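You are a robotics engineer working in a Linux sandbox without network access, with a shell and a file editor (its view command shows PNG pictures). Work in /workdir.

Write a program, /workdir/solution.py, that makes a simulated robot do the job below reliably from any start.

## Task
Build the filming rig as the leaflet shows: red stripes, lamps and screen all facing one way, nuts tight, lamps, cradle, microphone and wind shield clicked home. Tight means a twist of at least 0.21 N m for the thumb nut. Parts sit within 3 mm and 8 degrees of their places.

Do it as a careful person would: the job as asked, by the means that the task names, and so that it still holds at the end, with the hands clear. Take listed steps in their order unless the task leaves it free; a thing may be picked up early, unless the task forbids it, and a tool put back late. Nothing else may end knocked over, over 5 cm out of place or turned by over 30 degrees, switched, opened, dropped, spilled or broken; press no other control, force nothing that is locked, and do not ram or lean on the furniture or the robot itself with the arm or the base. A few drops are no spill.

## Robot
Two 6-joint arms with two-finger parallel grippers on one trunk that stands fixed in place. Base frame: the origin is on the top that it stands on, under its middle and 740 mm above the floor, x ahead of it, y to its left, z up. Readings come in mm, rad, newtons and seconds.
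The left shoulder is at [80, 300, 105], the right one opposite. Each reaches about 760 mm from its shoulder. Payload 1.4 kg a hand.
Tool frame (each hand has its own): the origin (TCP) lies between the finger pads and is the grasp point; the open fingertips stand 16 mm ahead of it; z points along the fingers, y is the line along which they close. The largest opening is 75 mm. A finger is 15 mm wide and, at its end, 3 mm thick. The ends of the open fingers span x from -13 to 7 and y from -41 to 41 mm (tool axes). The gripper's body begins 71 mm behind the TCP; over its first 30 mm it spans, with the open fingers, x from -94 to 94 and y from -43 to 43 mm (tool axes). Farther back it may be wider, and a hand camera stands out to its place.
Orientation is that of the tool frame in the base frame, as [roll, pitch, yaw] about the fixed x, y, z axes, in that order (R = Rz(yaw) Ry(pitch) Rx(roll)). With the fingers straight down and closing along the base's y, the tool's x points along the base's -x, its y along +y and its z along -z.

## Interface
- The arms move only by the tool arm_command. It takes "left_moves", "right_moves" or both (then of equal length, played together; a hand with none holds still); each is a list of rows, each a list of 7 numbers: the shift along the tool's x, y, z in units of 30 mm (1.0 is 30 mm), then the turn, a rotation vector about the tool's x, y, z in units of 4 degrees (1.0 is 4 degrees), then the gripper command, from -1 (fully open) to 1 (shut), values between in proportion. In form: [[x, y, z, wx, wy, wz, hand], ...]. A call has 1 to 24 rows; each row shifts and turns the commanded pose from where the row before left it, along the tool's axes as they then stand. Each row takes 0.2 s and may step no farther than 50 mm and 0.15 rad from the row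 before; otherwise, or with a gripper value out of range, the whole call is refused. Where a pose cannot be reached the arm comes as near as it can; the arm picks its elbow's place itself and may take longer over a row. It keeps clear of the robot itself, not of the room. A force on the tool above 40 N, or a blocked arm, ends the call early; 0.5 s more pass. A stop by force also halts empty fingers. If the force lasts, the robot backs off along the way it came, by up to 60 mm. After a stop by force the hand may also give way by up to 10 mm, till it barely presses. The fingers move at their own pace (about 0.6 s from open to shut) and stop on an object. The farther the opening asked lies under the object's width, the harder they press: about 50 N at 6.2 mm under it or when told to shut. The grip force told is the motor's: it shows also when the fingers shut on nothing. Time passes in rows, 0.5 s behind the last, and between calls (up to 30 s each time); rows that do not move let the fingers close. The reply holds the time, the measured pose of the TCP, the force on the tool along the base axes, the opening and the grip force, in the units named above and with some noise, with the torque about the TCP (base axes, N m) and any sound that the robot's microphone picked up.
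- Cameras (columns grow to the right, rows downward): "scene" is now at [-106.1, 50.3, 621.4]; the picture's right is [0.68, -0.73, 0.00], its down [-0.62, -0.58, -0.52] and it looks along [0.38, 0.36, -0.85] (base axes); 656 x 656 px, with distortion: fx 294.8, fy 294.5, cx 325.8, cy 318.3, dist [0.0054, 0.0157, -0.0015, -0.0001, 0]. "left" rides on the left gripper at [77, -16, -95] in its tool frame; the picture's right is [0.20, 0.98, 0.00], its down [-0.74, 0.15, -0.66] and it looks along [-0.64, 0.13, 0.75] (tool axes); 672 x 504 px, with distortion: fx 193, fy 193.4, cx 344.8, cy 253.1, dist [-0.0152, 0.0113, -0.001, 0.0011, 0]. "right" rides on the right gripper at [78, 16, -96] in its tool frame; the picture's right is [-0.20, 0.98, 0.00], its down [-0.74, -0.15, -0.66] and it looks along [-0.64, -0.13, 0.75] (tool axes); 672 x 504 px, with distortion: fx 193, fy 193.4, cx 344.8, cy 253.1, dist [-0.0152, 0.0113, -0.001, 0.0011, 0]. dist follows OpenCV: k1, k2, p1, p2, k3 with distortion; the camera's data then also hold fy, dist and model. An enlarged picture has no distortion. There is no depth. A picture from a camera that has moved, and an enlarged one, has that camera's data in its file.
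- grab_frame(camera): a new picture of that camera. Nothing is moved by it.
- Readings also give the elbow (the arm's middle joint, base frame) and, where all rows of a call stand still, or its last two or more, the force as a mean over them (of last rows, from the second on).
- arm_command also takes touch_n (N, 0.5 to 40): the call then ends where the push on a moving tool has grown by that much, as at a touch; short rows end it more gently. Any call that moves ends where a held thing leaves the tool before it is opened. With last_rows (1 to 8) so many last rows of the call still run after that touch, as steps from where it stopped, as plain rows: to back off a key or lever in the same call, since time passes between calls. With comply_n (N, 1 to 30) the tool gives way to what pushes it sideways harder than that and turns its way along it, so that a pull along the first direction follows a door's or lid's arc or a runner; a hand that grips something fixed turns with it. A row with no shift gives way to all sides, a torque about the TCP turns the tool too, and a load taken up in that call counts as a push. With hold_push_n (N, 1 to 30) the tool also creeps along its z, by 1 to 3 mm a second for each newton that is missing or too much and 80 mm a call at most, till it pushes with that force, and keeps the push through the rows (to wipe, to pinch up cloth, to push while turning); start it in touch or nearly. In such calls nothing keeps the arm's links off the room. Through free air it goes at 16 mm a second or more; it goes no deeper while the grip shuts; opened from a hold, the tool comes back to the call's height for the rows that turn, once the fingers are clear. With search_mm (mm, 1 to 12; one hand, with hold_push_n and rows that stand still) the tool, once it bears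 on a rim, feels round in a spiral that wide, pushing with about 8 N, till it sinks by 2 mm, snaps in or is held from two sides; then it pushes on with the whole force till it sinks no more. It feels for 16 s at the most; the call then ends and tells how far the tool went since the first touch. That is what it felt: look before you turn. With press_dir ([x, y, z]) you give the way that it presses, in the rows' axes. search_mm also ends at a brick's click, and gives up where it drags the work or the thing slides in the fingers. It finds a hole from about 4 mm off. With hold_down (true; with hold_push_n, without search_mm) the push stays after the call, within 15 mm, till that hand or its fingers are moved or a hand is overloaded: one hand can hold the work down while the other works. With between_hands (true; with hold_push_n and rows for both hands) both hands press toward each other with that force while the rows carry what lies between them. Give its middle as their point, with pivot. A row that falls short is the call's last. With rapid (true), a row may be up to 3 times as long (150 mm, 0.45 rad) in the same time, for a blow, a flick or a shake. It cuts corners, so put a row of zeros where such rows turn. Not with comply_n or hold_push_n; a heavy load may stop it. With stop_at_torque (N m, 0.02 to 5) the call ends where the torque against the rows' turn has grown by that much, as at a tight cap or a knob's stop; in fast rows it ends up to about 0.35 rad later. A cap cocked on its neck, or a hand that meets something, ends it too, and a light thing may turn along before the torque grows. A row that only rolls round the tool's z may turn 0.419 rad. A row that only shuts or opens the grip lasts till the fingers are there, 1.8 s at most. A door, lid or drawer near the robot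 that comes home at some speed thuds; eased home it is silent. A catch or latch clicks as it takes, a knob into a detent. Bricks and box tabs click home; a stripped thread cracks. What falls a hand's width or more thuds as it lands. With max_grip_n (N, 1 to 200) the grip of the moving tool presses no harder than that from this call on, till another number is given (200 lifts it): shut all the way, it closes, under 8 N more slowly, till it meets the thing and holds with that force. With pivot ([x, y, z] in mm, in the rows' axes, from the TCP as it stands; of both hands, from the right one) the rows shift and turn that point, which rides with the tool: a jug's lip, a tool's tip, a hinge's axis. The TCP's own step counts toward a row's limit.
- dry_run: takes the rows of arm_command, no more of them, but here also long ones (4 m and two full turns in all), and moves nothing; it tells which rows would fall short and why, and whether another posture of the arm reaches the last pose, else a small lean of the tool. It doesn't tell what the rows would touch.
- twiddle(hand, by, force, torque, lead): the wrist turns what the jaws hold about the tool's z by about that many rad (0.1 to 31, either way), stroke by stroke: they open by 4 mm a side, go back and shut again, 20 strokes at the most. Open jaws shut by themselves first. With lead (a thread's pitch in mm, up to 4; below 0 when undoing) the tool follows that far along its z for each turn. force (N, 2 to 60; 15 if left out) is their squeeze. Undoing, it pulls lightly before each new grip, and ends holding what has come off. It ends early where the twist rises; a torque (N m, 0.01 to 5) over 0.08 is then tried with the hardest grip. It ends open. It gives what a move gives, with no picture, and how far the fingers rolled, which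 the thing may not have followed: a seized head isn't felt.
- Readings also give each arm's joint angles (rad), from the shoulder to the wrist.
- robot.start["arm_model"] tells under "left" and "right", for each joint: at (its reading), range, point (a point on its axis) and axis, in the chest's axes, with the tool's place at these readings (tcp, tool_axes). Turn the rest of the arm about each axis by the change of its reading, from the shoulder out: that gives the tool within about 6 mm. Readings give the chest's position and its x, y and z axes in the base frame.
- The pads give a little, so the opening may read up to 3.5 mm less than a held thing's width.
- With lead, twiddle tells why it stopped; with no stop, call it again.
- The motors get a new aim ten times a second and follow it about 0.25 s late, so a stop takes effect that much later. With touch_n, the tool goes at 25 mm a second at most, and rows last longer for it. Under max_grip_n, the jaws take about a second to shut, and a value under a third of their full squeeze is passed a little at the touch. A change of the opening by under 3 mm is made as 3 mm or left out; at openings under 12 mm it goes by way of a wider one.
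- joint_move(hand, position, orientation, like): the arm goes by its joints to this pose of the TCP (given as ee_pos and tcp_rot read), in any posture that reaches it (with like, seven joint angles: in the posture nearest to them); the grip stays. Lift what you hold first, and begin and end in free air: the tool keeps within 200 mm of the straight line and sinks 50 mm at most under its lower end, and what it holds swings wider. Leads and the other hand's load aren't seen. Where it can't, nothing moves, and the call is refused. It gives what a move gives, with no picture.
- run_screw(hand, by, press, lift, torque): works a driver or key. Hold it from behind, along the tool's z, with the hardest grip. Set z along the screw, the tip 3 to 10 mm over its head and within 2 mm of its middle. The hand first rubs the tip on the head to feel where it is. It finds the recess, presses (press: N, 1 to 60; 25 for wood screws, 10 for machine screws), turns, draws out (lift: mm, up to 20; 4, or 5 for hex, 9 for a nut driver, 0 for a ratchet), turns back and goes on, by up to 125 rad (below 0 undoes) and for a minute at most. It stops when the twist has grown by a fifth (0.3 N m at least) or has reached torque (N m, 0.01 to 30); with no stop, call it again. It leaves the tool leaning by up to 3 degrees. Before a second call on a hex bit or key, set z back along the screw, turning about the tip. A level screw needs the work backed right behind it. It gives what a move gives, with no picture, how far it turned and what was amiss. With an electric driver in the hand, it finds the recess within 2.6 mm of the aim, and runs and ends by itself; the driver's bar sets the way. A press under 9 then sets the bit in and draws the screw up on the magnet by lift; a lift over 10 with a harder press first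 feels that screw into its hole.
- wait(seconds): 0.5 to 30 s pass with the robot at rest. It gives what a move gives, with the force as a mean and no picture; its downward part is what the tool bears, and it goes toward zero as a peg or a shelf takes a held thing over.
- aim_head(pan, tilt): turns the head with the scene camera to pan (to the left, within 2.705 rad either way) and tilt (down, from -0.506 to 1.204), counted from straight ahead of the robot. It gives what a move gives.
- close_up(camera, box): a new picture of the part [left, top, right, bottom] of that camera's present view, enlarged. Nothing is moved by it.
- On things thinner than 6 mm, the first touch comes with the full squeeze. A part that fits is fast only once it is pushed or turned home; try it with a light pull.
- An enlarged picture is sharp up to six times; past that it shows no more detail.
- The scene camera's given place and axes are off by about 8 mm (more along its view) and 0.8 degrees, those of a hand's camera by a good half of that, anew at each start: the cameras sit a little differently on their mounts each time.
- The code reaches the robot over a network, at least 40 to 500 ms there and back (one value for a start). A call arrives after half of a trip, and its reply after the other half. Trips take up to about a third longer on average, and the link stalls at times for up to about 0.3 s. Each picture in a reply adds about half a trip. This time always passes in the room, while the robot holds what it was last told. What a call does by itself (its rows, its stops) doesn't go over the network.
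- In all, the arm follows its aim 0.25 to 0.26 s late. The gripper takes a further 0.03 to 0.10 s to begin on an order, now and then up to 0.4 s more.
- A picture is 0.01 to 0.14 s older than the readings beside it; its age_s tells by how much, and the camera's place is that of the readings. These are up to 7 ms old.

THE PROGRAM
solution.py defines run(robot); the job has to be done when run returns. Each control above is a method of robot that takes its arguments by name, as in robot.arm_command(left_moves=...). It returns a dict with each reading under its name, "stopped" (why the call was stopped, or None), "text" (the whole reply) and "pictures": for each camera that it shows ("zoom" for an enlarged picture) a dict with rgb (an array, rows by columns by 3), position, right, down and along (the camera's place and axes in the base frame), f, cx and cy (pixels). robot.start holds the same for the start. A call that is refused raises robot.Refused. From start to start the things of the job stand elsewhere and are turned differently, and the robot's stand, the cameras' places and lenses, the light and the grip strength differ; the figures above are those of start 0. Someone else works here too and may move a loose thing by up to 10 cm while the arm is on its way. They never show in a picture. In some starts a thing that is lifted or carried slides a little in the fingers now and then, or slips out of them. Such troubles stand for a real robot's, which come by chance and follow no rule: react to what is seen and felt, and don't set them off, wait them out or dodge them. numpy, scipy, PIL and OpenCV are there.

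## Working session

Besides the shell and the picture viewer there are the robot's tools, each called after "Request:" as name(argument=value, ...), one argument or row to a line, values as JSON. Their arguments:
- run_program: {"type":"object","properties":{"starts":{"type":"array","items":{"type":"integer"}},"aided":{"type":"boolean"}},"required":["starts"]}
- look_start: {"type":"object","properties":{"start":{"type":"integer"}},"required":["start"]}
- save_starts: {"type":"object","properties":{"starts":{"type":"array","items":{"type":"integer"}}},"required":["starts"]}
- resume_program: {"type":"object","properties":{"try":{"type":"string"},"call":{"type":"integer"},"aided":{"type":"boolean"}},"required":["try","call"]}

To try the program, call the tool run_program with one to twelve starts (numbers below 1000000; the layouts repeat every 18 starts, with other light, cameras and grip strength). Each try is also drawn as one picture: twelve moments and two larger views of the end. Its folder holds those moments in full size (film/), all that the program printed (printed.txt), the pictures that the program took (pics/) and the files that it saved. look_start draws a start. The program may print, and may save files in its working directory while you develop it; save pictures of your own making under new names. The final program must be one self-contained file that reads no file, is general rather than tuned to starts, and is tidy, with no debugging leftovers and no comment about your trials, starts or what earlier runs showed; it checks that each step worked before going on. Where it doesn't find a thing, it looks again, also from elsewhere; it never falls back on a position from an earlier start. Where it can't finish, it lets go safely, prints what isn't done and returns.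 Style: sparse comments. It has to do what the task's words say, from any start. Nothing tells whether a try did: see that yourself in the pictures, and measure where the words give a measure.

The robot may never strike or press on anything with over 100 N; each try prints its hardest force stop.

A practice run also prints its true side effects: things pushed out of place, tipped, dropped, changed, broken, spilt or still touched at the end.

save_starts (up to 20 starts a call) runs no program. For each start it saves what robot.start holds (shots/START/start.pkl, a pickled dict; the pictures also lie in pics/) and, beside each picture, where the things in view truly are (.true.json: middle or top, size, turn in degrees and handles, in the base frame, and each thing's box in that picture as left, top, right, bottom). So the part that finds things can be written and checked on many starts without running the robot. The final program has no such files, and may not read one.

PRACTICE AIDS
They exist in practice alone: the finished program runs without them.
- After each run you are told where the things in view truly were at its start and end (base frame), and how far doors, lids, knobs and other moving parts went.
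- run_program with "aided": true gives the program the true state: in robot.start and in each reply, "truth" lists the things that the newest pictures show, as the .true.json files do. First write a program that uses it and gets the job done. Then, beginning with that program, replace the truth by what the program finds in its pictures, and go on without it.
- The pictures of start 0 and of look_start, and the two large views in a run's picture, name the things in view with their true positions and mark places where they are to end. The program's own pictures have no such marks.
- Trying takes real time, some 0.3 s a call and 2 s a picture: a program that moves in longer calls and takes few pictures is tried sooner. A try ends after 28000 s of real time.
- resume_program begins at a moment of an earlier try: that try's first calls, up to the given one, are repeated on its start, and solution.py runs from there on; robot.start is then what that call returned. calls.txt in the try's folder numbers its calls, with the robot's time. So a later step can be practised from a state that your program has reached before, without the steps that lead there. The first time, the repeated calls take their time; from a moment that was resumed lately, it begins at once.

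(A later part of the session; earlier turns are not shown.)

```bash
cd /workdir && ls && wc -l src/*.py
```

```text
__pycache__
build.sh
bundle.pkl
bundle.py
cams.pkl
core.py
dev.py
devlib.py
fing.pkl
geo.py
kin.py
lay.py
old
ov.py
pics
plan_t.py
rep.py
runs
sheet.py
shots
solution.py
src
start0
stiff.py
t1.py
t10.py
t11.py
t12.py
t13.py
t14.py
t15.py
t16.py
t17.py
t2.py
t3.py
t4.py
t5.py
t6.py
t7.py
t8.py
t9.py
tr.py
viz.py
   81 src/10_math.py
  159 src/20_shape.py
  107 src/25_models.py
  153 src/30_vision.py
   82 src/40_arm.py
  206 src/50_world.py
  224 src/55_motion.py
  159 src/60_eye.py
  102 src/65_grasp.py
  132 src/68_scene.py
  369 src/70_task.py
 1774 total
```

```bash
cd /workdir && cat src/00* src/10_math.py src/20_shape.py src/25_models.py 2>/dev/null
```

```text
"""Builds the filming rig with the left arm.

The arm's readings are only roughly true, so every part is found by fitting its edges to the hand
camera's pictures, and a held part is steered by where it is seen relative to its seat.
Lengths are in mm. In a part's frame x is its front, z is up and the origin is at its underside.
"""
from contextlib import suppress
from dataclasses import dataclass, replace
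from functools import cache
from itertools import pairwise

import cv2
import numpy as np
from scipy.linalg import block_diag
from scipy.spatial import ConvexHull
from scipy.spatial.transform import Rotation

EX, EY, EZ = np.eye(3)
DEG = np.pi / 180
norm = np.linalg.norm


def unit(v):
    v = np.asarray(v, float)
    return v / np.maximum(norm(v, axis=-1, keepdims=True), 1e-9)


def rot(w):
    return cv2.Rodrigues(np.asarray(w, float))[0]


def rotvec(R):
    return Rotation.from_matrix(R).as_rotvec()


def frame(p=(0, 0, 0), R=None, yaw=0.0):
    T = np.eye(4)
    T[:3, :3] = rot(EZ * yaw * DEG) if R is None else R
    T[:3, 3] = p
    return T


def inv(T):
    return frame(-T[:3, :3].T @ T[:3, 3], T[:3, :3].T)


def apply(T, points):
    return np.asarray(points, float) @ T[:3, :3].T + T[:3, 3]


def shifted(T, d):
    return frame(T[:3, 3] + d, T[:3, :3])


def twisted(T, twist, about):
    """T shifted by twist[:3] and turned by twist[3:] about a point, in base axes."""
    R = rot(twist[3:])
    return frame(about + R @ (T[:3, 3] - about) + twist[:3], R @ T[:3, :3])


def between(A, B):
    """The twist about A's origin that takes A to B."""
    return np.r_[B[:3, 3] - A[:3, 3], rotvec(B[:3, :3] @ A[:3, :3].T)]


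def carrier(T):
    """Takes a twist in T's own frame to one about the base frame's origin."""
    R = T[:3, :3]
    return np.block([[R, np.cross(np.eye(3), T[:3, 3]) @ R], [np.zeros((3, 3)), R]])


def yaw_of(T):
    return np.arctan2(T[1, 0], T[0, 0]) / DEG


def lean_of(T):
    return np.arccos(np.clip(T[2, 2], -1, 1)) / DEG


def wrap(angle, period=360.0):
    return (angle + period / 2) % period - period / 2
PAINTS = ("any", "dark", "grey", "light", "red", "wood", "blue", "orange", "brass", "yellow", "pale yellow")


def polygon(r, z, sides):
    a = (np.arange(sides) + 0.5) * 2 * np.pi / sides
    return np.c_[r * np.cos(a), r * np.sin(a), np.full(sides, z)]


class Shape:
    """Edges to look for, and convex solids that hide what is behind them."""

    def __init__(self, step=1.5, pitch=6.0):
        self.step, self.pitch = step, pitch
        self.rows, self.solids, self.barrels, self.domes = [], [], [], []
        self.corners, self.skin = np.zeros((0, 3)), np.zeros((0, 3))

    def edge(self, points, along, inward, face, other_face, paint):
        """inward points from the edge into the face; other_face is the neighbouring face's normal."""
        n = len(points)
        parts = [np.broadcast_to(np.asarray(v, float), (n, 3)) for v in (points, along, inward, face, other_face)]
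        self.rows.append(np.c_[np.hstack(parts), np.full(n, PAINTS.index(paint)), np.full(n, len(self.rows))])

    def line(self, a, b, inward, face, other_face, paint):
        a, b = np.asarray(a, float), np.asarray(b, float)
        n = int(np.clip(norm(b - a) / self.step, 2, 90))
        points = a + np.outer((np.arange(n) + 1) / (n + 1), b - a)
        self.edge(points, unit(b - a), inward, face, other_face, paint)

    def solid(self, corners):
        corners = np.asarray(corners, float)
        hull = ConvexHull(corners)
        self.solids.append((np.unique(hull.equations.round(5), axis=0), corners))
        self.corners = np.vstack([self.corners, corners])
        points = []
        for a, b, c in corners[hull.simplices]:
            n = int(2 * max(norm(b - a), norm(c - a), norm(c - b)) / self.pitch) + 1
            i, j = np.triu_indices(n + 1)
            points.append(a + np.outer(i, b - a) / n + np.outer(n - j, c - a) / n)
        points = np.vstack(points)
        spaced = np.unique(np.floor(points / self.pitch), axis=0, return_index=True)[1]
        self.skin = np.vstack([self.skin, corners, points[spaced]])
        return self

    def box(self, x, y, z, paint=None, skip=()):
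        """skip names faces ("x-") or edges ("x-z+") that show no edge."""
        span = np.array([x, y, z], float)
        self.solid([(a, b, c) for a in x for b in y for c in z])
        for i, j, k in ((0, 1, 2), (0, 2, 1), (1, 2, 0)) if paint else ():
            for si, sj in ((0, 0), (0, 1), (1, 0), (1, 1)):
                names = "xyz"[i] + "-+"[si], "xyz"[j] + "-+"[sj]
                if not {names[0], names[1], names[0] + names[1]} & set(skip):
                    ends = np.zeros((2, 3))
                    ends[:, i], ends[:, j], ends[:, k] = span[i, si], span[j, sj], span[k]
                    ni, nj = np.eye(3)[i] * (2 * si - 1), np.eye(3)[j] * (2 * sj - 1)
                    self.line(ends[0], ends[1], -nj, ni, nj, paint)
        return self

    def patch(self, x, y, z, paint, face=EZ):
        """A flat rectangle; the coordinate along its face's normal is a single number."""
        span = np.array([np.broadcast_to(v, 2) for v in (x, y, z)], float)
        i, j = np.flatnonzero(span[:, 0] != span[:, 1])
        for u, v in ((i, j), (j, i)):
            for side in (0, 1):
                ends = span.T.copy()
                ends[:, u] = span[u, side]
                self.line(ends[0], ends[1], np.eye(3)[u] * (1 - 2 * side), face, face, paint)
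        return self

    def circle(self, r, z, paint, at=(0, 0), face=EZ, rim=False):
        n = int(max(16, 2 * np.pi * r / self.step * 1.5)) // 4
        for quarter in range(4):
            a = (quarter + np.arange(n) / n) * np.pi / 2
            out = np.c_[np.cos(a), np.sin(a), 0 * a]
            self.edge(np.r_[at, z] + r * out, np.cross(EZ, out), -out, face, out if rim else face, paint)
        return self

    def rim(self, r, z, paint, sides):
        """The upper edges of a prism."""
        ring = polygon(r, z, sides)
        for a, b in zip(ring, np.roll(ring, -1, 0)):
            out = unit((a + b) * (1, 1, 0))
            self.line(a, b, -out, EZ, out, paint)
        return self

    def cylinder(self, r, z, paint=None, at=(0, 0), rims=(0, 1), hides=True):
        a = np.arange(12) * np.pi / 6
        if hides:
            self.solid([(at[0] + r * c, at[1] + r * s, h) for c, s in zip(np.cos(a), np.sin(a)) for h in z])
        if paint:
            self.barrels.append((r, z, at, PAINTS.index(paint)))
            for end in rims:
                self.circle(r, z[end], paint, at, EZ * (2 * end - 1), rim=True)
        return self

    def dome(self, profile, paint, sides=48):
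        """A convex round body, given by (radius, height) pairs; only its outline is looked for."""
        self.domes.append((np.vstack([polygon(r, z, sides) for r, z in profile]), PAINTS.index(paint)))
        return self.solid(np.vstack([polygon(r, z, 12) for r, z in profile]))

    def outline(self, points, eye):
        middle = points.mean(0)
        p = (points - eye) @ np.linalg.svd([middle - eye])[2].T
        ring = points[ConvexHull(p[:, 1:] / np.abs(p[:, :1])).vertices]
        sides = np.roll(ring, -1, 0) - ring
        ends = np.cumsum(norm(sides, axis=1))
        run = np.arange(0, ends[-1], self.step)
        i = np.searchsorted(ends, run)
        along = unit(sides[i])
        at = ring[i] + sides[i] - along * (ends[i] - run)[:, None]
        out = unit(np.cross(along, at - eye))
        out *= np.sign(((at - middle) * out).sum(1))[:, None]
        return at, along, out, np.floor(6 * run / ends[-1])

    def samples(self, eye):
        """Edge points that face the eye: point, tangent, way into the paint, outward normal, paint, edge."""
        t = np.vstack([np.zeros((0, 17)), *self.rows])
        ray = unit(eye - t[:, :3])
        first, second = (t[:, 9:12] * ray).sum(1), (t[:, 12:15] * ray).sum(1)
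        flat = (t[:, 9:12] == t[:, 12:15]).all(1)
        inward = np.where(((second > first) & ~flat)[:, None], -t[:, 9:12], t[:, 6:9])
        sliver = (np.minimum(first, second) > 0) & (np.minimum(first, second) < 0.1)
        shown = (np.maximum(first, second) > 0.12) & ~sliver
        out = [np.c_[t[:, :6], inward, unit(t[:, 9:12] + t[:, 12:15]), t[:, 15:]][shown]]
        for k, (r, z, at, paint) in enumerate(self.barrels):
            d = eye[:2] - at
            if norm(d) > 1.2 * r:
                n = int(max(3, (z[1] - z[0]) / self.step))
                for side in (0, 1):
                    a = np.arctan2(d[1], d[0]) + (2 * side - 1) * np.arccos(r / norm(d))
                    o = np.array([np.cos(a), np.sin(a), 0])
                    rows = np.tile(np.r_[np.r_[at, 0] + r * o, EZ, -o, o, paint, len(self.rows) + 2 * k + side], (n, 1))
                    rows[:, 2] = np.linspace(z[0], z[1], n + 2)[1:-1]
                    out.append(rows)
        for points, paint in self.domes:
            at, along, normal, sector = self.outline(points, eye)
            out.append(np.c_[at, along, -normal, normal, np.full(len(at), paint), 900 + sector])
        return np.vstack(out)

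    def hides(self, points, eye, margin):
        """Which points lie behind this shape's solids, grown by the margin; all in its own frame."""
        hidden = np.zeros(len(points), bool)
        for planes, _ in self.solids:
            a = points @ planes[:, :3].T + planes[:, 3] - margin
            b = planes[:, :3] @ eye + planes[:, 3] - margin
            maybe = np.flatnonzero(~((a > 0) & (b > 0)).any(1) & ~hidden)
            a = a[maybe]
            cut = a / np.where(np.abs(a - b) < 1e-9, 1e-9, a - b)
            hidden[maybe] = np.where(a > 0, cut, 0).max(1) < np.where(b > 0, cut, 1).min(1)
        return hidden

    def distance(self, points, most=30.0):
        """The least distance of some points from this shape's solids; below zero inside."""
        for planes, corners in self.solids:
            near = ((points > corners.min(0) - most) & (points < corners.max(0) + most)).all(1)
            if near.any():
                beyond = np.maximum(points[near] - corners.max(0), corners.min(0) - points[near]).clip(0)
                gap = (points[near] @ planes[:, :3].T + planes[:, 3]).max(1)
                most = min(most, np.where(gap > 0, np.maximum(gap, norm(beyond, axis=1)), gap).min())
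        return most


POSTS = [(-40, -75), (-40, 75)]
SOCKET, BRACKET = (30, -50), (30, 45)


def both(half, middle=0.0):
    return middle - half, middle + half


def side(sign, a, b, middle=0.0):
    return sorted((middle + sign * a, middle + sign * b))


def base_shape():
    s = Shape().box(both(69.8), both(129.7), (0, 11.6), "grey").patch((58.7, 67.2), both(125.2), 12.6, "red")
    s.cylinder(11.9, (12, 25.7), at=SOCKET).circle(11.9, 25.7, "any", SOCKET).circle(6.3, 25.7, "any", SOCKET)
    for post, k in zip(POSTS, (-1, 1)):
        s.cylinder(3.9, (12, 121), "any", post, rims=())
        s.box(both(19.5, BRACKET[0]), side(k, 27.2, 29.6, BRACKET[1]), (12, 17.2), "any", skip=("z-",))
        for j in (-1, 1):
            s.box(side(j, 17.1, 19.5, BRACKET[0]), side(k, 13.2, 27.2, BRACKET[1]), (12, 17.2), "any", skip=("z-",))
    return s


def bar_shape():
    s = Shape().box(both(17.7), both(159.8), (0, 14), "any").patch((12.9, 17.5), both(155.2), 14, "red")
    for y in (-135, 0, 135):
        s.patch(both(6.4), both(6.4, y), 14, "any")
    return s.circle(4.4, 14, "any", (0, -75)).circle(4.4, 14, "any", (0, 75))


def lamp_shape():
    s = Shape().box(both(5.9), both(5.9), (0, 12), "dark", skip=("z+",)).box(both(9), both(9), (12, 22))
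    s.box((-9.8, 9.8), both(26.8), (22.2, 71.8), "dark", skip=("x+y-", "x+y+", "x+z-"))
    s.box((-25.9, -9.8), both(21.3), (22.2, 61.9), "dark", skip=("x+",)).patch((-23.1, -9.8), both(18.5), 61.9, "dark")
    s.box((9.8, 17.8), both(26.8), (22.2, 25), "dark", skip=("x-", "z+"))
    for k in (-1, 1):
        s.box((9.8, 17.8), side(k, 23.7, 26.8), (22.2, 71.8), "dark", skip=("x-",))
        s.box((14.9, 17.8), side(k, 20.5, 23.7), (25, 71.8), "dark", skip=("y" + "-+"[k > 0],))
    return s


def cradle_shape():
    s = Shape().box(both(5.9), both(5.9), (0, 12), "dark", skip=("z+",)).box(both(9.8), both(9.8), (12, 35.5), "dark")
    s.box(both(5.3), both(74.9), (36.5, 40)).box((5.3, 8.6), both(74.9), (36.5, 47), "dark")
    s.box((-8.6, -5.3), both(74.9), (36.5, 52), "dark").box((-8.6, -5.3), both(29.9), (52, 74), "dark", skip=("z-",))
    for k in (-1, 1):
        s.box(both(8.6), side(k, 74.9, 77.8), (36.5, 57.9), "dark")
    return s


def battery_shape():
    s = Shape().box(both(5.8), both(17.8), (0, 53.9), "blue")
    for k in (-1, 1):
        s.patch(k * 5.9, both(17.8), (43, 49), "any", k * EX).patch(both(5.8), k * 17.9, (43, 49), "any", k * EY)
    return s


def finger_shape(k, mirror):
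    """The finger on side k, in the tool's axes, with its pad in the plane y = 0."""
    s = Shape(pitch=4.0)
    middle = [(x, k * y, -10) for x in (-27, 6.5) for y in (0, 6)]
    s.solid(middle + [(x, k * y, z) for x, z in ((-8, 15), (0, 16), (6.5, 13)) for y in (0, 3)])
    s.solid(middle + [(x, k * y, z) for x in (-68, 6.5) for y in (0, 23) for z in (-52, -71)])
    for a, b, inward in np.multiply(FINGER_EDGES[k * mirror], (1, mirror, 1)):
        toward = unit((80, -17 * mirror, -94) - a)
        s.line(a, b, inward, toward, toward, "dark")
    return s


FINGER_EDGES = {
    -1: [((6.24, -2.42, 11.56), (6.21, -5.68, -6.8), (-0.5, 1.1, -0.7)),
         ((6.63, -5.41, -10.84), (5.23, -24.37, -53.93), (-0.5, 1.1, -0.7)),
         ((4.82, -24.94, -55.19), (5.56, -24.44, -61.73), (-0.5, 1.1, -0.7)),
         ((6.07, -24.03, -62.92), (5.78, -6.03, -62.74), (0.7, -0.2, 0.7)),
         ((-3.81, 0.94, 12.25), (-68.63, -2.99, -52.41), (-0.2, -1, 0)),
         ((5.56, -5.12, -62.35), (-27.12, -5.14, -62.27), (0.2, 1, 0))],
    1: [((6.82, 1.33, 11.16), (6.88, 5.85, -13.41), (-0.9, -0.8, -0.7)),
        ((7.19, 6.49, -16.2), (7.13, 20.81, -49.71), (-0.9, -0.8, -0.7)),
        ((5.85, 22.39, -51.07), (6.03, 22.24, -68.43), (-0.9, -0.8, -0.7)),
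        ((-7.63, -0.36, 13.77), (-53.76, 2.03, -39.75), (0.2, 1, 0)),
        ((3.94, -0.06, 14.89), (-5.44, 0.28, 15.58), (-0.5, 1.1, -0.7)),
        ((5.28, 21.89, -68.73), (5.81, -3.49, -69.04), (0.7, -0.2, 0.7))]}

SHAPES = {
    "base": base_shape(),
    "bar": bar_shape(),
    "lamp": lamp_shape(),
    "cradle": cradle_shape(),
    "battery": battery_shape(),
    "tray": Shape(pitch=20).box(both(85), both(95), (0, 19.8), "wood"),
    "filter": Shape().box(both(1.7), both(22.8), (0, 61.9), "orange"),
    "phone": Shape().box(both(4.2), both(73.3), (0, 70.6), "any"),
    "tube": Shape().cylinder(10.85, (0, 80), "dark").circle(4.4, 80, "dark"),
    "microphone": Shape().cylinder(5.9, (0, 12), "any", rims=(0,)).cylinder(10.8, (12, 58), "any")
                         .cylinder(8.9, (58, 79.6), "grey", rims=(1,)),
    "shield": Shape().dome([(16.8, 0.2)] + [(8.9 + 8 * np.cos(a), 31.7 + 8 * np.sin(a)) for a in np.linspace(0, 1.57, 7)],
                           "pale yellow"),
    "nut": Shape(1.0).cylinder(8, (0, 5)).dome([(14.5, 5), (15, 5.5), (15, 14.5), (14.5, 15)], "brass", 12)
                     .rim(14.55, 15, "brass", 12).circle(4.5, 15, "any"),
    "remote": Shape().box(both(14.6), both(24.6), (0, 17.9), "light")
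                     .circle(5.3, 18, "grey", (0, -11)).circle(5.3, 18, "grey", (0, 11)),
    **{f"{hand} finger {k}": finger_shape(k, mirror) for hand, mirror in (("left", 1), ("right", -1)) for k in (-1, 1)},
    "tool": Shape(pitch=9).box((-94, 7), both(46), (-104, -71)).cylinder(34, (-190, -104), at=(-44, 0)),
    "camera": Shape(pitch=5).box(both(14), both(14), (-22, 4)),
}
```

```bash
cd /workdir && cat src/30_vision.py src/40_arm.py src/50_world.py
```

```text
def ramp(x, lo, hi):
    return np.clip((x - lo) / (hi - lo), 0, 1)


def paint_match(rgb, paint):
    """How well colours, as fractions of the table's white, match a paint."""
    r, g, b = np.moveaxis(np.log(rgb + 0.03), -1, 0)
    level, warm, pink = (r + g + b) / 3, r - b, r - g
    if paint == "dark":
        return ramp(level, -0.55, -0.85) * ramp(np.abs(warm), 0.65, 0.4)
    if paint == "grey":
        return ramp(level, -0.15, -0.35) * ramp(np.abs(warm), 0.5, 0.3)
    if paint == "light":
        return ramp(level, -1.0, -0.6) * ramp(np.abs(warm), 0.4, 0.25)
    if paint == "red":
        return ramp(pink, 0.25, 0.5) * ramp(g - b, 0.4, 0.25)
    if paint == "wood":
        return ramp(warm, 0.15, 0.3) * ramp(warm, 1.1, 0.85) * ramp(pink, 0.03, 0.1) * ramp(g - b, 0.03, 0.1)
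    if paint == "blue":
        return ramp(warm, -0.1, -0.3)
    if paint == "orange":
        return ramp(warm, 0.65, 0.95) * ramp(g - b, 0.3, 0.5)
    if paint == "brass":
        return ramp(warm, 0.4, 0.65) * ramp(g - b, 0.2, 0.4) * ramp(pink, 0.08, 0.16)
    if paint == "yellow":
        return ramp(g - b, 0.5, 0.9) * ramp(pink, 0.3, 0.2)
    if paint == "pale yellow":
        return ramp(g - b, 0.02, 0.12) * ramp(pink, 0.4, 0.3)
    return np.ones_like(level)


def pose_of(picture):
    """A camera's pose as the readings have it: x right, y down, z along."""
    return frame(picture["position"], Rotation.from_matrix(np.c_[picture["right"], picture["down"], picture["along"]]).as_matrix())


class View:
    """A picture without distortion, its colours as fractions of white, seen by a camera at rest."""

    def __init__(self, picture, camera, white):
        rgb = np.ascontiguousarray(picture["rgb"])
        self.camera = camera
        self.f = np.array([picture["f"], picture.get("fy", picture["f"])])
        self.c = np.array([picture["cx"], picture["cy"]])
        self.size = np.array(rgb.shape[1::-1])
        if picture.get("dist") is not None:
            K = np.array([[self.f[0], 0, self.c[0]], [0, self.f[1], self.c[1]], [0, 0, 1]])
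            maps = cv2.initUndistortRectifyMap(K, np.asarray(picture["dist"], float), None, K, tuple(self.size), cv2.CV_32FC1)
            rgb = cv2.remap(rgb, *maps, cv2.INTER_CUBIC, borderValue=0)
            self.valid = cv2.remap(np.ones(rgb.shape[:2], np.uint8), *maps, cv2.INTER_NEAREST, borderValue=0)
        else:
            self.valid = np.ones(rgb.shape[:2], np.uint8)
        self.valid = cv2.erode(self.valid, np.ones((9, 9), np.uint8), borderValue=0)
        self.rgb = rgb / np.float32(white)

    @property
    def pose(self):
        return self.camera.pose

    def project(self, points):
        p = apply(inv(self.pose), points)
        return p[..., :2] / np.maximum(p[..., 2:], 1e-3) * self.f + self.c, p[..., 2]

    def inside(self, uv):
        col, row = np.clip(uv, 0, self.size - 1).astype(int).T
        return self.valid[row, col] > 0

    def rays(self, uv):
        d = (np.asarray(uv, float) - self.c) / self.f
        return np.concatenate([d, np.ones_like(d[..., :1])], -1) @ self.pose[:3, :3].T

    def on_plane(self, uv, z):
        d = self.rays(uv)
        return self.pose[:3, 3] + d * ((z - self.pose[2, 3]) / d[..., 2:])


class Edges:
    """The visible edge points of some bodies in a view, and the picture's edges near them."""

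    def __init__(self, view, bodies, blockers, most=700):
        eye = view.pose[:3, 3]
        parts = []
        for k, body in enumerate(bodies):
            s = body.shape.samples(apply(inv(body.pose), eye))
            R = body.pose[:3, :3]
            s = np.c_[apply(body.pose, s[:, :3]), s[:, 3:6] @ R.T, s[:, 6:9] @ R.T, s[:, 9:12] @ R.T,
                      s[:, 12], s[:, 13] + 1000 * k, np.full(len(s), k)]
            uv, depth = view.project(s[:, :3])
            keep = view.inside(uv) & (depth > 25)
            s, uv = s[keep], uv[keep]
            cell = np.floor(uv / 3) @ (1, 1000) + s[:, 13] * 1e6
            parts.append(s[np.sort(np.unique(cell, return_index=True)[1])])
        s = np.vstack(parts)
        hidden = np.zeros(len(s), bool)
        for other in blockers:
            T = inv(other.pose)
            own = np.array([b is other for b in bodies])[s[:, 14].astype(int)]
            for group, lift, margin in ((own, 0.3, -0.05), (~own, 1.2, 0.6)):
                i = np.flatnonzero(group & ~hidden)
                hidden[i] = other.shape.hides(apply(T, s[i, :3] + lift * s[i, 9:12]), apply(T, eye), margin)
        s = s[~hidden]
        tangent = view.project(s[:, :3] + 0.1 * s[:, 3:6])[0] - view.project(s[:, :3])[0]
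        s = s[norm(tangent, axis=1) * view.project(s[:, :3])[1] > 0.02 * view.f[0]]
        if len(s) > most:
            per_edge = np.unique(s[:, 13], return_inverse=True, return_counts=True)
            chance = per_edge[2][per_edge[1]] ** -0.5
            total = np.floor(np.cumsum(np.minimum(1, chance * most / chance.sum())))
            s = s[np.diff(total, prepend=0) > 0]
        self.view, self.points, self.paint, self.owner = view, s[:, :3], s[:, 12], s[:, 14].astype(int)
        self.edge = np.unique(s[:, 13], return_inverse=True)[1]
        self.uv, self.depth = view.project(self.points)
        self.tangent = unit(view.project(self.points + 0.1 * s[:, 3:6])[0] - self.uv)
        n = self.tangent[:, ::-1] * (1, -1)
        side = ((view.project(self.points + 0.1 * s[:, 6:9])[0] - self.uv) * n).sum(1)
        self.normal = n = n * np.where(side < 0, -1, 1)[:, None]
        slope = np.c_[n * view.f, -((self.uv - view.c) * n).sum(1)] / self.depth[:, None]
        self.slope = slope @ view.pose[:3, :3].T

    def jacobian(self):
        return np.c_[self.slope, np.cross(self.points, self.slope)]

    def measure(self, reach, peaks=5):
        """Finds the strongest edges within reach (pixels) along each normal, with the right paint inside."""
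        self.step = step = float(np.clip(np.median(reach) / 18, 0.8, 4))
        half = int(min(reach.max() / step, 60)) + 5
        s = np.arange(-half, half + 1) * step
        image = cv2.GaussianBlur(self.view.rgb, (0, 0), 0.6 * step + 0.2)
        profile = 0
        for t in (-2, -1, 0, 1, 2):
            at = (self.uv + t * max(1, step / 2) * self.tangent)[:, None] + s[:, None] * self.normal[:, None]
            profile = profile + cv2.remap(image, at.astype(np.float32), None, cv2.INTER_LINEAR, borderMode=cv2.BORDER_REPLICATE) / 5
        change = profile[:, 2:] - profile[:, :-2]
        grad = norm(change, axis=2)
        level = np.maximum(profile[:, 2:], profile[:, :-2]).mean(2) + 0.12
        a, b, c = grad[:, :-2], grad[:, 1:-1], grad[:, 2:]
        where = s[2:-2] + step * np.clip(0.5 * (a - c) / np.minimum(a - 2 * b + c, -1e-9), -0.5, 0.5)
        contrast = (b / level[:, 1:-1]) ** 2
        strength = contrast / (contrast + 0.05 ** 2) * (b >= a) * (b > c) * (np.abs(where) < reach[:, None] + 2)
        for k in np.unique(self.paint).astype(int):
            rows = self.paint == k
            match = paint_match(profile[rows], PAINTS[k])
            inner = np.c_[match[:, 5:], match[:, -1]]
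            strength[rows] *= 0.05 + 0.95 * np.maximum(match[:, 4:], inner)
        near = strength * (1 - 0.3 * np.abs(where) / (reach[:, None] + 2))
        best = np.argsort(-near, axis=1)[:, :peaks]
        self.where = np.take_along_axis(where, best, 1).astype(np.float32)
        self.strength = np.take_along_axis(strength, best, 1).astype(np.float32)

    def match(self, shift, width):
        """For rows of predicted shifts: each point's best nearby edge and how well it agrees."""
        agree = self.strength * np.exp(-0.5 * ((self.where - np.float32(shift)[..., None]) / np.float32(width)[:, None]) ** 2)
        best = agree.argmax(-1)
        return self.where[np.arange(len(self.uv)), best], agree.max(-1)


def pose_in(reply, side):
    return frame(reply[side + "_ee_pos"], Rotation.from_euler("xyz", reply[side + "_tcp_rot"]).as_matrix())


class Chain:
    """An arm's kinematics, for many postures at once."""
    JOINTS = [0, 1, 3, 4, 5, 6]

    def __init__(self, start, side):
        model, chest = start["arm_model"][side], np.array(start["chest position"])
        self.mount = inv(pose_in(start, side)) @ pose_of(start["pictures"][side])
        self.at, self.range, point, axis = (np.array(model[key], float)[self.JOINTS]
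                                            for key in ("at", "range", "point", "axis"))
        self.point, self.axis = point + chest, unit(axis)
        self.tool = frame(model["tcp"] + chest, Rotation.from_matrix(np.transpose(model["tool_axes"])).as_matrix())
        self.foot = self.point[0] * (1, 1, 0)

    def forward(self, q):
        """The tool's pose, and a point on each joint's axis with its direction."""
        q = np.asarray(q, float)
        T = np.tile(np.eye(4), q.shape[:-1] + (1, 1))
        points, axes = [], []
        for i, (point, axis) in enumerate(zip(self.point, self.axis)):
            points.append(T[..., :3, :3] @ point + T[..., :3, 3])
            axes.append(T[..., :3, :3] @ axis)
            K, angle = np.cross(np.eye(3), axis), (q[..., i] - self.at[i])[..., None, None]
            turn = np.tile(np.eye(4), q.shape[:-1] + (1, 1))
            turn[..., :3, :3] += np.sin(angle) * K + (1 - np.cos(angle)) * (K @ K)
            turn[..., :3, 3] = point - turn[..., :3, :3] @ point
            T = T @ turn
        return T @ self.tool, np.stack(points, -2), np.stack(axes, -2)

    def guess(self, goals):
        """Rough joint angles, with the elbow up."""
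        wrist = goals[:, :3] @ (-44, 0, -165, 1) - self.foot
        bearing, reach = np.arctan2(wrist[:, 1], wrist[:, 0]), norm(wrist[:, :2], axis=1)
        roll = wrap(np.arctan2(-goals[:, 0, 1], goals[:, 1, 1]) - bearing, 2 * np.pi)
        tilt = np.arctan2((goals[:, :2, 2] * unit(wrist[:, :2])).sum(1), -goals[:, 2, 2])
        shoulder, elbow, mirror = (reach - 275) / 270, 1.85 - (reach - 285) / 240, np.sign(self.axis[0, 2])
        return np.c_[mirror * bearing, shoulder, elbow, np.pi - tilt - shoulder - elbow, 0 * roll + np.pi / 2, -mirror * roll]

    def solve(self, goals, seed=None):
        """Joint angles for each goal, whatever the joints' ranges; NaN where the arm is too short."""
        goals = np.reshape(goals, (-1, 4, 4))
        q = np.array(np.broadcast_to(self.guess(goals) if seed is None else seed, (len(goals), 6)))
        for _ in range(25):
            T, points, axes = self.forward(q)
            miss = np.c_[goals[:, :3, 3] - T[:, :3, 3], 200 * rotvec(goals[:, :3, :3] @ T[:, :3, :3].swapaxes(1, 2))]
            if np.abs(miss).max() < 0.005:
                break
            J = np.concatenate([np.cross(axes, T[:, None, :3, 3] - points), 200 * axes], 2)
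            step = np.linalg.solve(J @ J.swapaxes(1, 2) + 25 * np.eye(6), J @ miss[..., None])[..., 0]
            q += step / np.maximum(1, np.abs(step).max(1, keepdims=True) / 0.5)
            q[:, 2] = np.maximum(q[:, 2], 0.1)
        return np.where(np.abs(miss).max(1, keepdims=True) < 0.1, q, np.nan)

    def room(self, q):
        """How far the joints are from their limits, in degrees."""
        return np.nan_to_num(np.minimum(q - self.range[:, 0], self.range[:, 1] - q).min(-1), nan=-9) / DEG

    def load(self, q):
        """A rough measure of gravity's torque at each joint, in N m."""
        T, points, axes = self.forward(q)
        hand = T[..., :3, :3] @ (-40, 0, -110) + T[..., :3, 3]
        lumps = [(points[..., 1:3, :].mean(-2), 13, 1), (points[..., 2:4, :].mean(-2), 10, 2),
                 (points[..., 4, :], 4.5, 3), (points[..., 5, :], 4, 4), (hand, 6, 5)]
        return sum((np.cross(at[..., None, :] - points, -EZ * weight / 1000) * axes).sum(-1) * (np.arange(6) <= joint)
                   for at, weight, joint in lumps)

    def self_gap(self, q):
        """How much room the camera and the gripper's body have from the arm's foot and upper arm."""
        T, points, _ = self.forward(q)
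        marks = np.array([self.mount[:3, 3]] + [(x, y, -85) for x in (-85, -40, 0) for y in (-35, 35)])
        marks = marks @ T[..., :3, :3].swapaxes(-1, -2) + T[..., None, :3, 3]
        gaps = []
        for a, b, radius in ((points[..., 1:2, :], points[..., 2:3, :], (62,) + (76,) * 6),
                             (self.foot, self.foot + 105 * EZ, (83,) + (93,) * 6)):
            along = np.clip(((marks - a) * (b - a)).sum(-1) / ((b - a) ** 2).sum(-1), 0, 1)
            gaps.append((norm(marks - a - along[..., None] * (b - a), axis=-1) - radius).min(-1))
        return np.minimum(*gaps)


class Body:
    """A thing whose pose is known relative to its parent; local is None until it has been found."""

    def __init__(self, kind, slot, parent=None, local=None):
        self.kind, self.shape, self.slot = kind, SHAPES[kind], slot
        self.parent, self.local, self.share, self.misses = parent, local, np.nan, 0
        self.top = self.shape.corners[:, 2].max()

    @property
    def pose(self):
        return self.local if self.parent is None else self.parent.pose @ self.local

    @property
    def root(self):
        return self if self.parent is None else self.parent.root


class Limb:
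    """Where an arm truly is: its readings, corrected by offsets, sag, a fading drift and a tilted stand."""
    DRIFT = np.array([0.15, 0.15, 0.15, 0.25, 0.25, 0.25]) * DEG

    def __init__(self, world, chain, side):
        self.side = side
        self.world, self.chain, self.q, self.errors = world, chain, chain.at, np.zeros((4, 6))
        later = bool(world.limbs)
        self.slot = world.grow(np.r_[np.array([3 * later, 3, 3, 3, 3, 3, 0, 0.2, 0.2, 1, 1, 0]) * DEG, self.DRIFT,
                                     8 * later, 8 * later, 4, DEG, DEG, 0])
        world.limbs.append(self)
        self.tool = world.add("tool", local=self.tool_at(self.q))
        self.camera = world.add("camera", self.tool, chain.mount, 4.5, 0.3)
        self.fingers = [world.add(f"{side} finger {k}", self.tool, frame()) for k in (-1, 1)]

    def bend(self, q):
        return self.errors[0] + self.errors[1] * self.chain.load(q) + self.errors[2]

    def stand(self):
        return twisted(frame(), self.errors[3], self.chain.foot)

    def tool_at(self, q):
        return self.stand() @ self.chain.forward(q + self.bend(q))[0]

    def joints_for(self, poses, seed=None):
        """The joint readings at which the tool truly has these poses."""
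        true = self.chain.solve(inv(self.stand()) @ np.reshape(poses, (-1, 4, 4)), seed)
        return true - self.bend(true - self.bend(true))

    def update(self, reading):
        q = self.chain.solve(reading, self.q)[0]
        self.fade(np.exp(-norm(q - self.q) / 0.6))
        self.q, self.tool.local = q, self.tool_at(q)

    def fade(self, keep):
        cov, drift = self.world.cov, slice(self.slot.start + 12, self.slot.start + 18)
        self.errors = self.errors * np.c_[[1, 1, keep, 1]]
        cov[drift] *= keep
        cov[:, drift] *= keep
        cov[drift, drift] += np.diag(self.DRIFT ** 2 * (1 - keep ** 2))

    def open_to(self, gap):
        for finger, sign in zip(self.fingers, (-1, 1)):
            finger.local = frame(EY * sign * gap / 2)

    def motion(self):
        _, points, axes = self.chain.forward(self.q + self.bend(self.q))
        joints = np.c_[np.cross(points, axes), axes].T
        return np.c_[joints, joints * self.chain.load(self.q), joints, carrier(frame(self.chain.foot))]


class World:
    """One Kalman filter over the arms' errors, the cameras' mounts and the poses of all things."""

    def __init__(self):
        self.cov, self.limbs, self.bodies = np.zeros((0, 0)), [], []

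    def grow(self, sigma):
        self.cov = block_diag(self.cov, np.diag(np.square(sigma)))
        return slice(len(self.cov) - len(sigma), len(self.cov))

    def add(self, kind, parent=None, local=None, shift=0, turn=0):
        body = Body(kind, self.grow(np.zeros(6)), parent, local)
        self.bodies.append(body)
        self.loosen(body, shift, turn)
        return body

    def known(self):
        return [b for b in self.bodies if b.root.local is not None]

    def family(self, body):
        return [body] + [b for child in self.bodies if child.parent is body for b in self.family(child)]

    def loosen(self, body, shift, turn, axes=None):
        """Adds doubt to a body's pose, in mm and degrees, in its own frame or in the given one."""
        root = np.diag(np.r_[np.broadcast_to(shift, 3), np.broadcast_to(turn, 3) * DEG])
        if axes is not None:
            root = carrier(inv(body.pose) @ axes) @ root
        self.cov[body.slot, body.slot] += root @ root.T

    def put(self, body, parent, local, shift, turn):
        """Forgets where a body was and sets it at a place."""
        body.parent, body.local = parent, local
        self.cov[body.slot], self.cov[:, body.slot] = 0, 0
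        self.loosen(body, shift, turn)

    def attach(self, body, parent):
        """Hands a body over to another parent, with all that is known of its pose."""
        change = np.eye(len(self.cov))
        change[body.slot] = np.linalg.solve(carrier(body.pose), self.motion(body) - self.motion(parent))
        body.local = body.pose if parent is None else inv(parent.pose) @ body.pose
        body.parent = parent
        self.cov = change @ self.cov @ change.T

    def motion(self, body):
        """How a body's twist about the base frame's origin follows from a change of the state."""
        G = np.zeros((6, len(self.cov)))
        while body is not None:
            G[:, body.slot] = carrier(body.pose)
            for limb in self.limbs:
                if body is limb.tool:
                    G[:, limb.slot] = limb.motion()
            body = body.parent
        return G

    def relative(self, body, other, point):
        """How a body shifts at a point, and turns, relative to another one as the state changes."""
        return carrier(frame(-np.asarray(point))) @ (self.motion(body) - self.motion(other))

    def nudge(self, change):
        for b in self.known():
            b.local = b.local @ frame(change[b.slot][:3], rot(change[b.slot][3:]))
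        for limb in self.limbs:
            limb.errors = limb.errors + change[limb.slot].reshape(4, 6)
            limb.tool.local = limb.tool_at(limb.q)

    def measure(self, rows, miss, sigma):
        """Takes in that rows @ (change of state) is miss."""
        gain = np.linalg.solve(rows @ self.cov @ rows.T + np.diag(np.square(sigma)), rows @ self.cov).T
        self.cov = self.cov - gain @ rows @ self.cov
        self.nudge(gain @ miss)

    def save(self):
        return self.cov.copy(), [limb.errors for limb in self.limbs], [(b.parent, b.local) for b in self.bodies]

    def restore(self, saved):
        self.cov = saved[0].copy()
        for limb, errors in zip(self.limbs, saved[1]):
            limb.errors = errors
        for b, (parent, local) in zip(self.bodies, saved[2]):
            b.parent, b.local = parent, local

    def ways(self, bodies, camera):
        """The few independent changes of state, one sigma each, that move these bodies in the picture."""
        sigma = np.sqrt(np.diag(self.cov).clip(1e-14))
        values, vectors = np.linalg.eigh(self.cov / np.outer(sigma, sigma))
        root = sigma[:, None] * vectors * np.sqrt(values.clip(0))
        moves = np.vstack([self.relative(b, camera, apply(b.pose, b.shape.corners.mean(0)))
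                           * np.repeat([1, np.ptp(b.shape.corners, axis=0).max() / 2], 3)[:, None] for b in bodies])
        _, size, directions = np.linalg.svd(moves @ root, full_matrices=False)
        return root @ directions[size > 0.03].T

    def fit(self, view, bodies, tries=700):
        """Fits bodies to a picture's edges; returns how much of their outlines was found, 0 to 1."""
        first, ways = self.save(), self.ways(bodies, view.camera)
        blockers = [b for b in self.known() if b is not view.camera and "finger" not in bodies[0].kind]
        z, scatter = np.zeros(ways.shape[1]), np.eye(ways.shape[1])
        rng = np.random.default_rng(0)
        for turn in range(5):
            e = Edges(view, bodies, blockers)
            if len(e.uv) < 12:
                self.restore(first)
                return np.nan
            moves = np.array([(self.motion(b) - self.motion(view.camera)) @ ways for b in bodies])
            J = np.einsum("ij,ijk->ik", e.jacobian(), moves[e.owner])
            sigma = norm(J @ scatter, axis=1)
            scale = view.f[0] / e.depth
            last = turn == 4 or turn > 0 and np.median(sigma / scale) < 0.7
            e.measure(3 * sigma + 2 + 0.5 * scale)
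            fine = np.maximum(0.9 * e.step, 0.3 * scale)
            per_edge = np.bincount(e.edge)[e.edge]
            weight = 1 / ((0.5 * e.step) ** 2 + per_edge * (0.15 ** 2 + (0.15 * scale) ** 2))
            vote = per_edge ** -0.5

            def score(dz, width):
                return e.match(dz @ J.T, width)[1] @ vote - 0.25 * ((z + dz) ** 2).sum(1)

            dz = np.zeros((1, len(z)))
            for narrow in () if last else (1, 0.4):
                draws = narrow * rng.normal(size=(tries, len(z))) @ scatter.T + dz[rng.integers(len(dz), size=tries)]
                draws = np.vstack([dz, draws])
                dz = draws[np.argsort(-score(draws, fine + 0.25 * narrow * sigma))[:12]]
            dz = np.vstack([dz, np.zeros_like(z)])
            for loose in (0.3, 0.2, 0.12, 0.06, 0.03, 0, 0, 0):
                where, agree = e.match(dz @ J.T, fine + loose * sigma)
                w = agree * weight
                H = (J.T * w[:, None]) @ J + np.eye(len(z))
                dz = np.linalg.solve(H, ((w * where) @ J - z)[..., None])[..., 0]
            best = score(dz, fine).argmax()
            z, cov = z + dz[best], np.linalg.inv(H[best])
            scatter = np.linalg.cholesky(3 * cov + 0.25 ** (2 * turn + 2) * np.eye(len(z)))
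            self.restore(first)
            self.nudge(ways @ z)
            if last:
                break
        self.cov = self.cov - ways @ (np.eye(len(z)) - cov) @ ways.T
        return float(e.match(J @ dz[best], 1.3 * fine)[1] @ vote / vote.sum())
```

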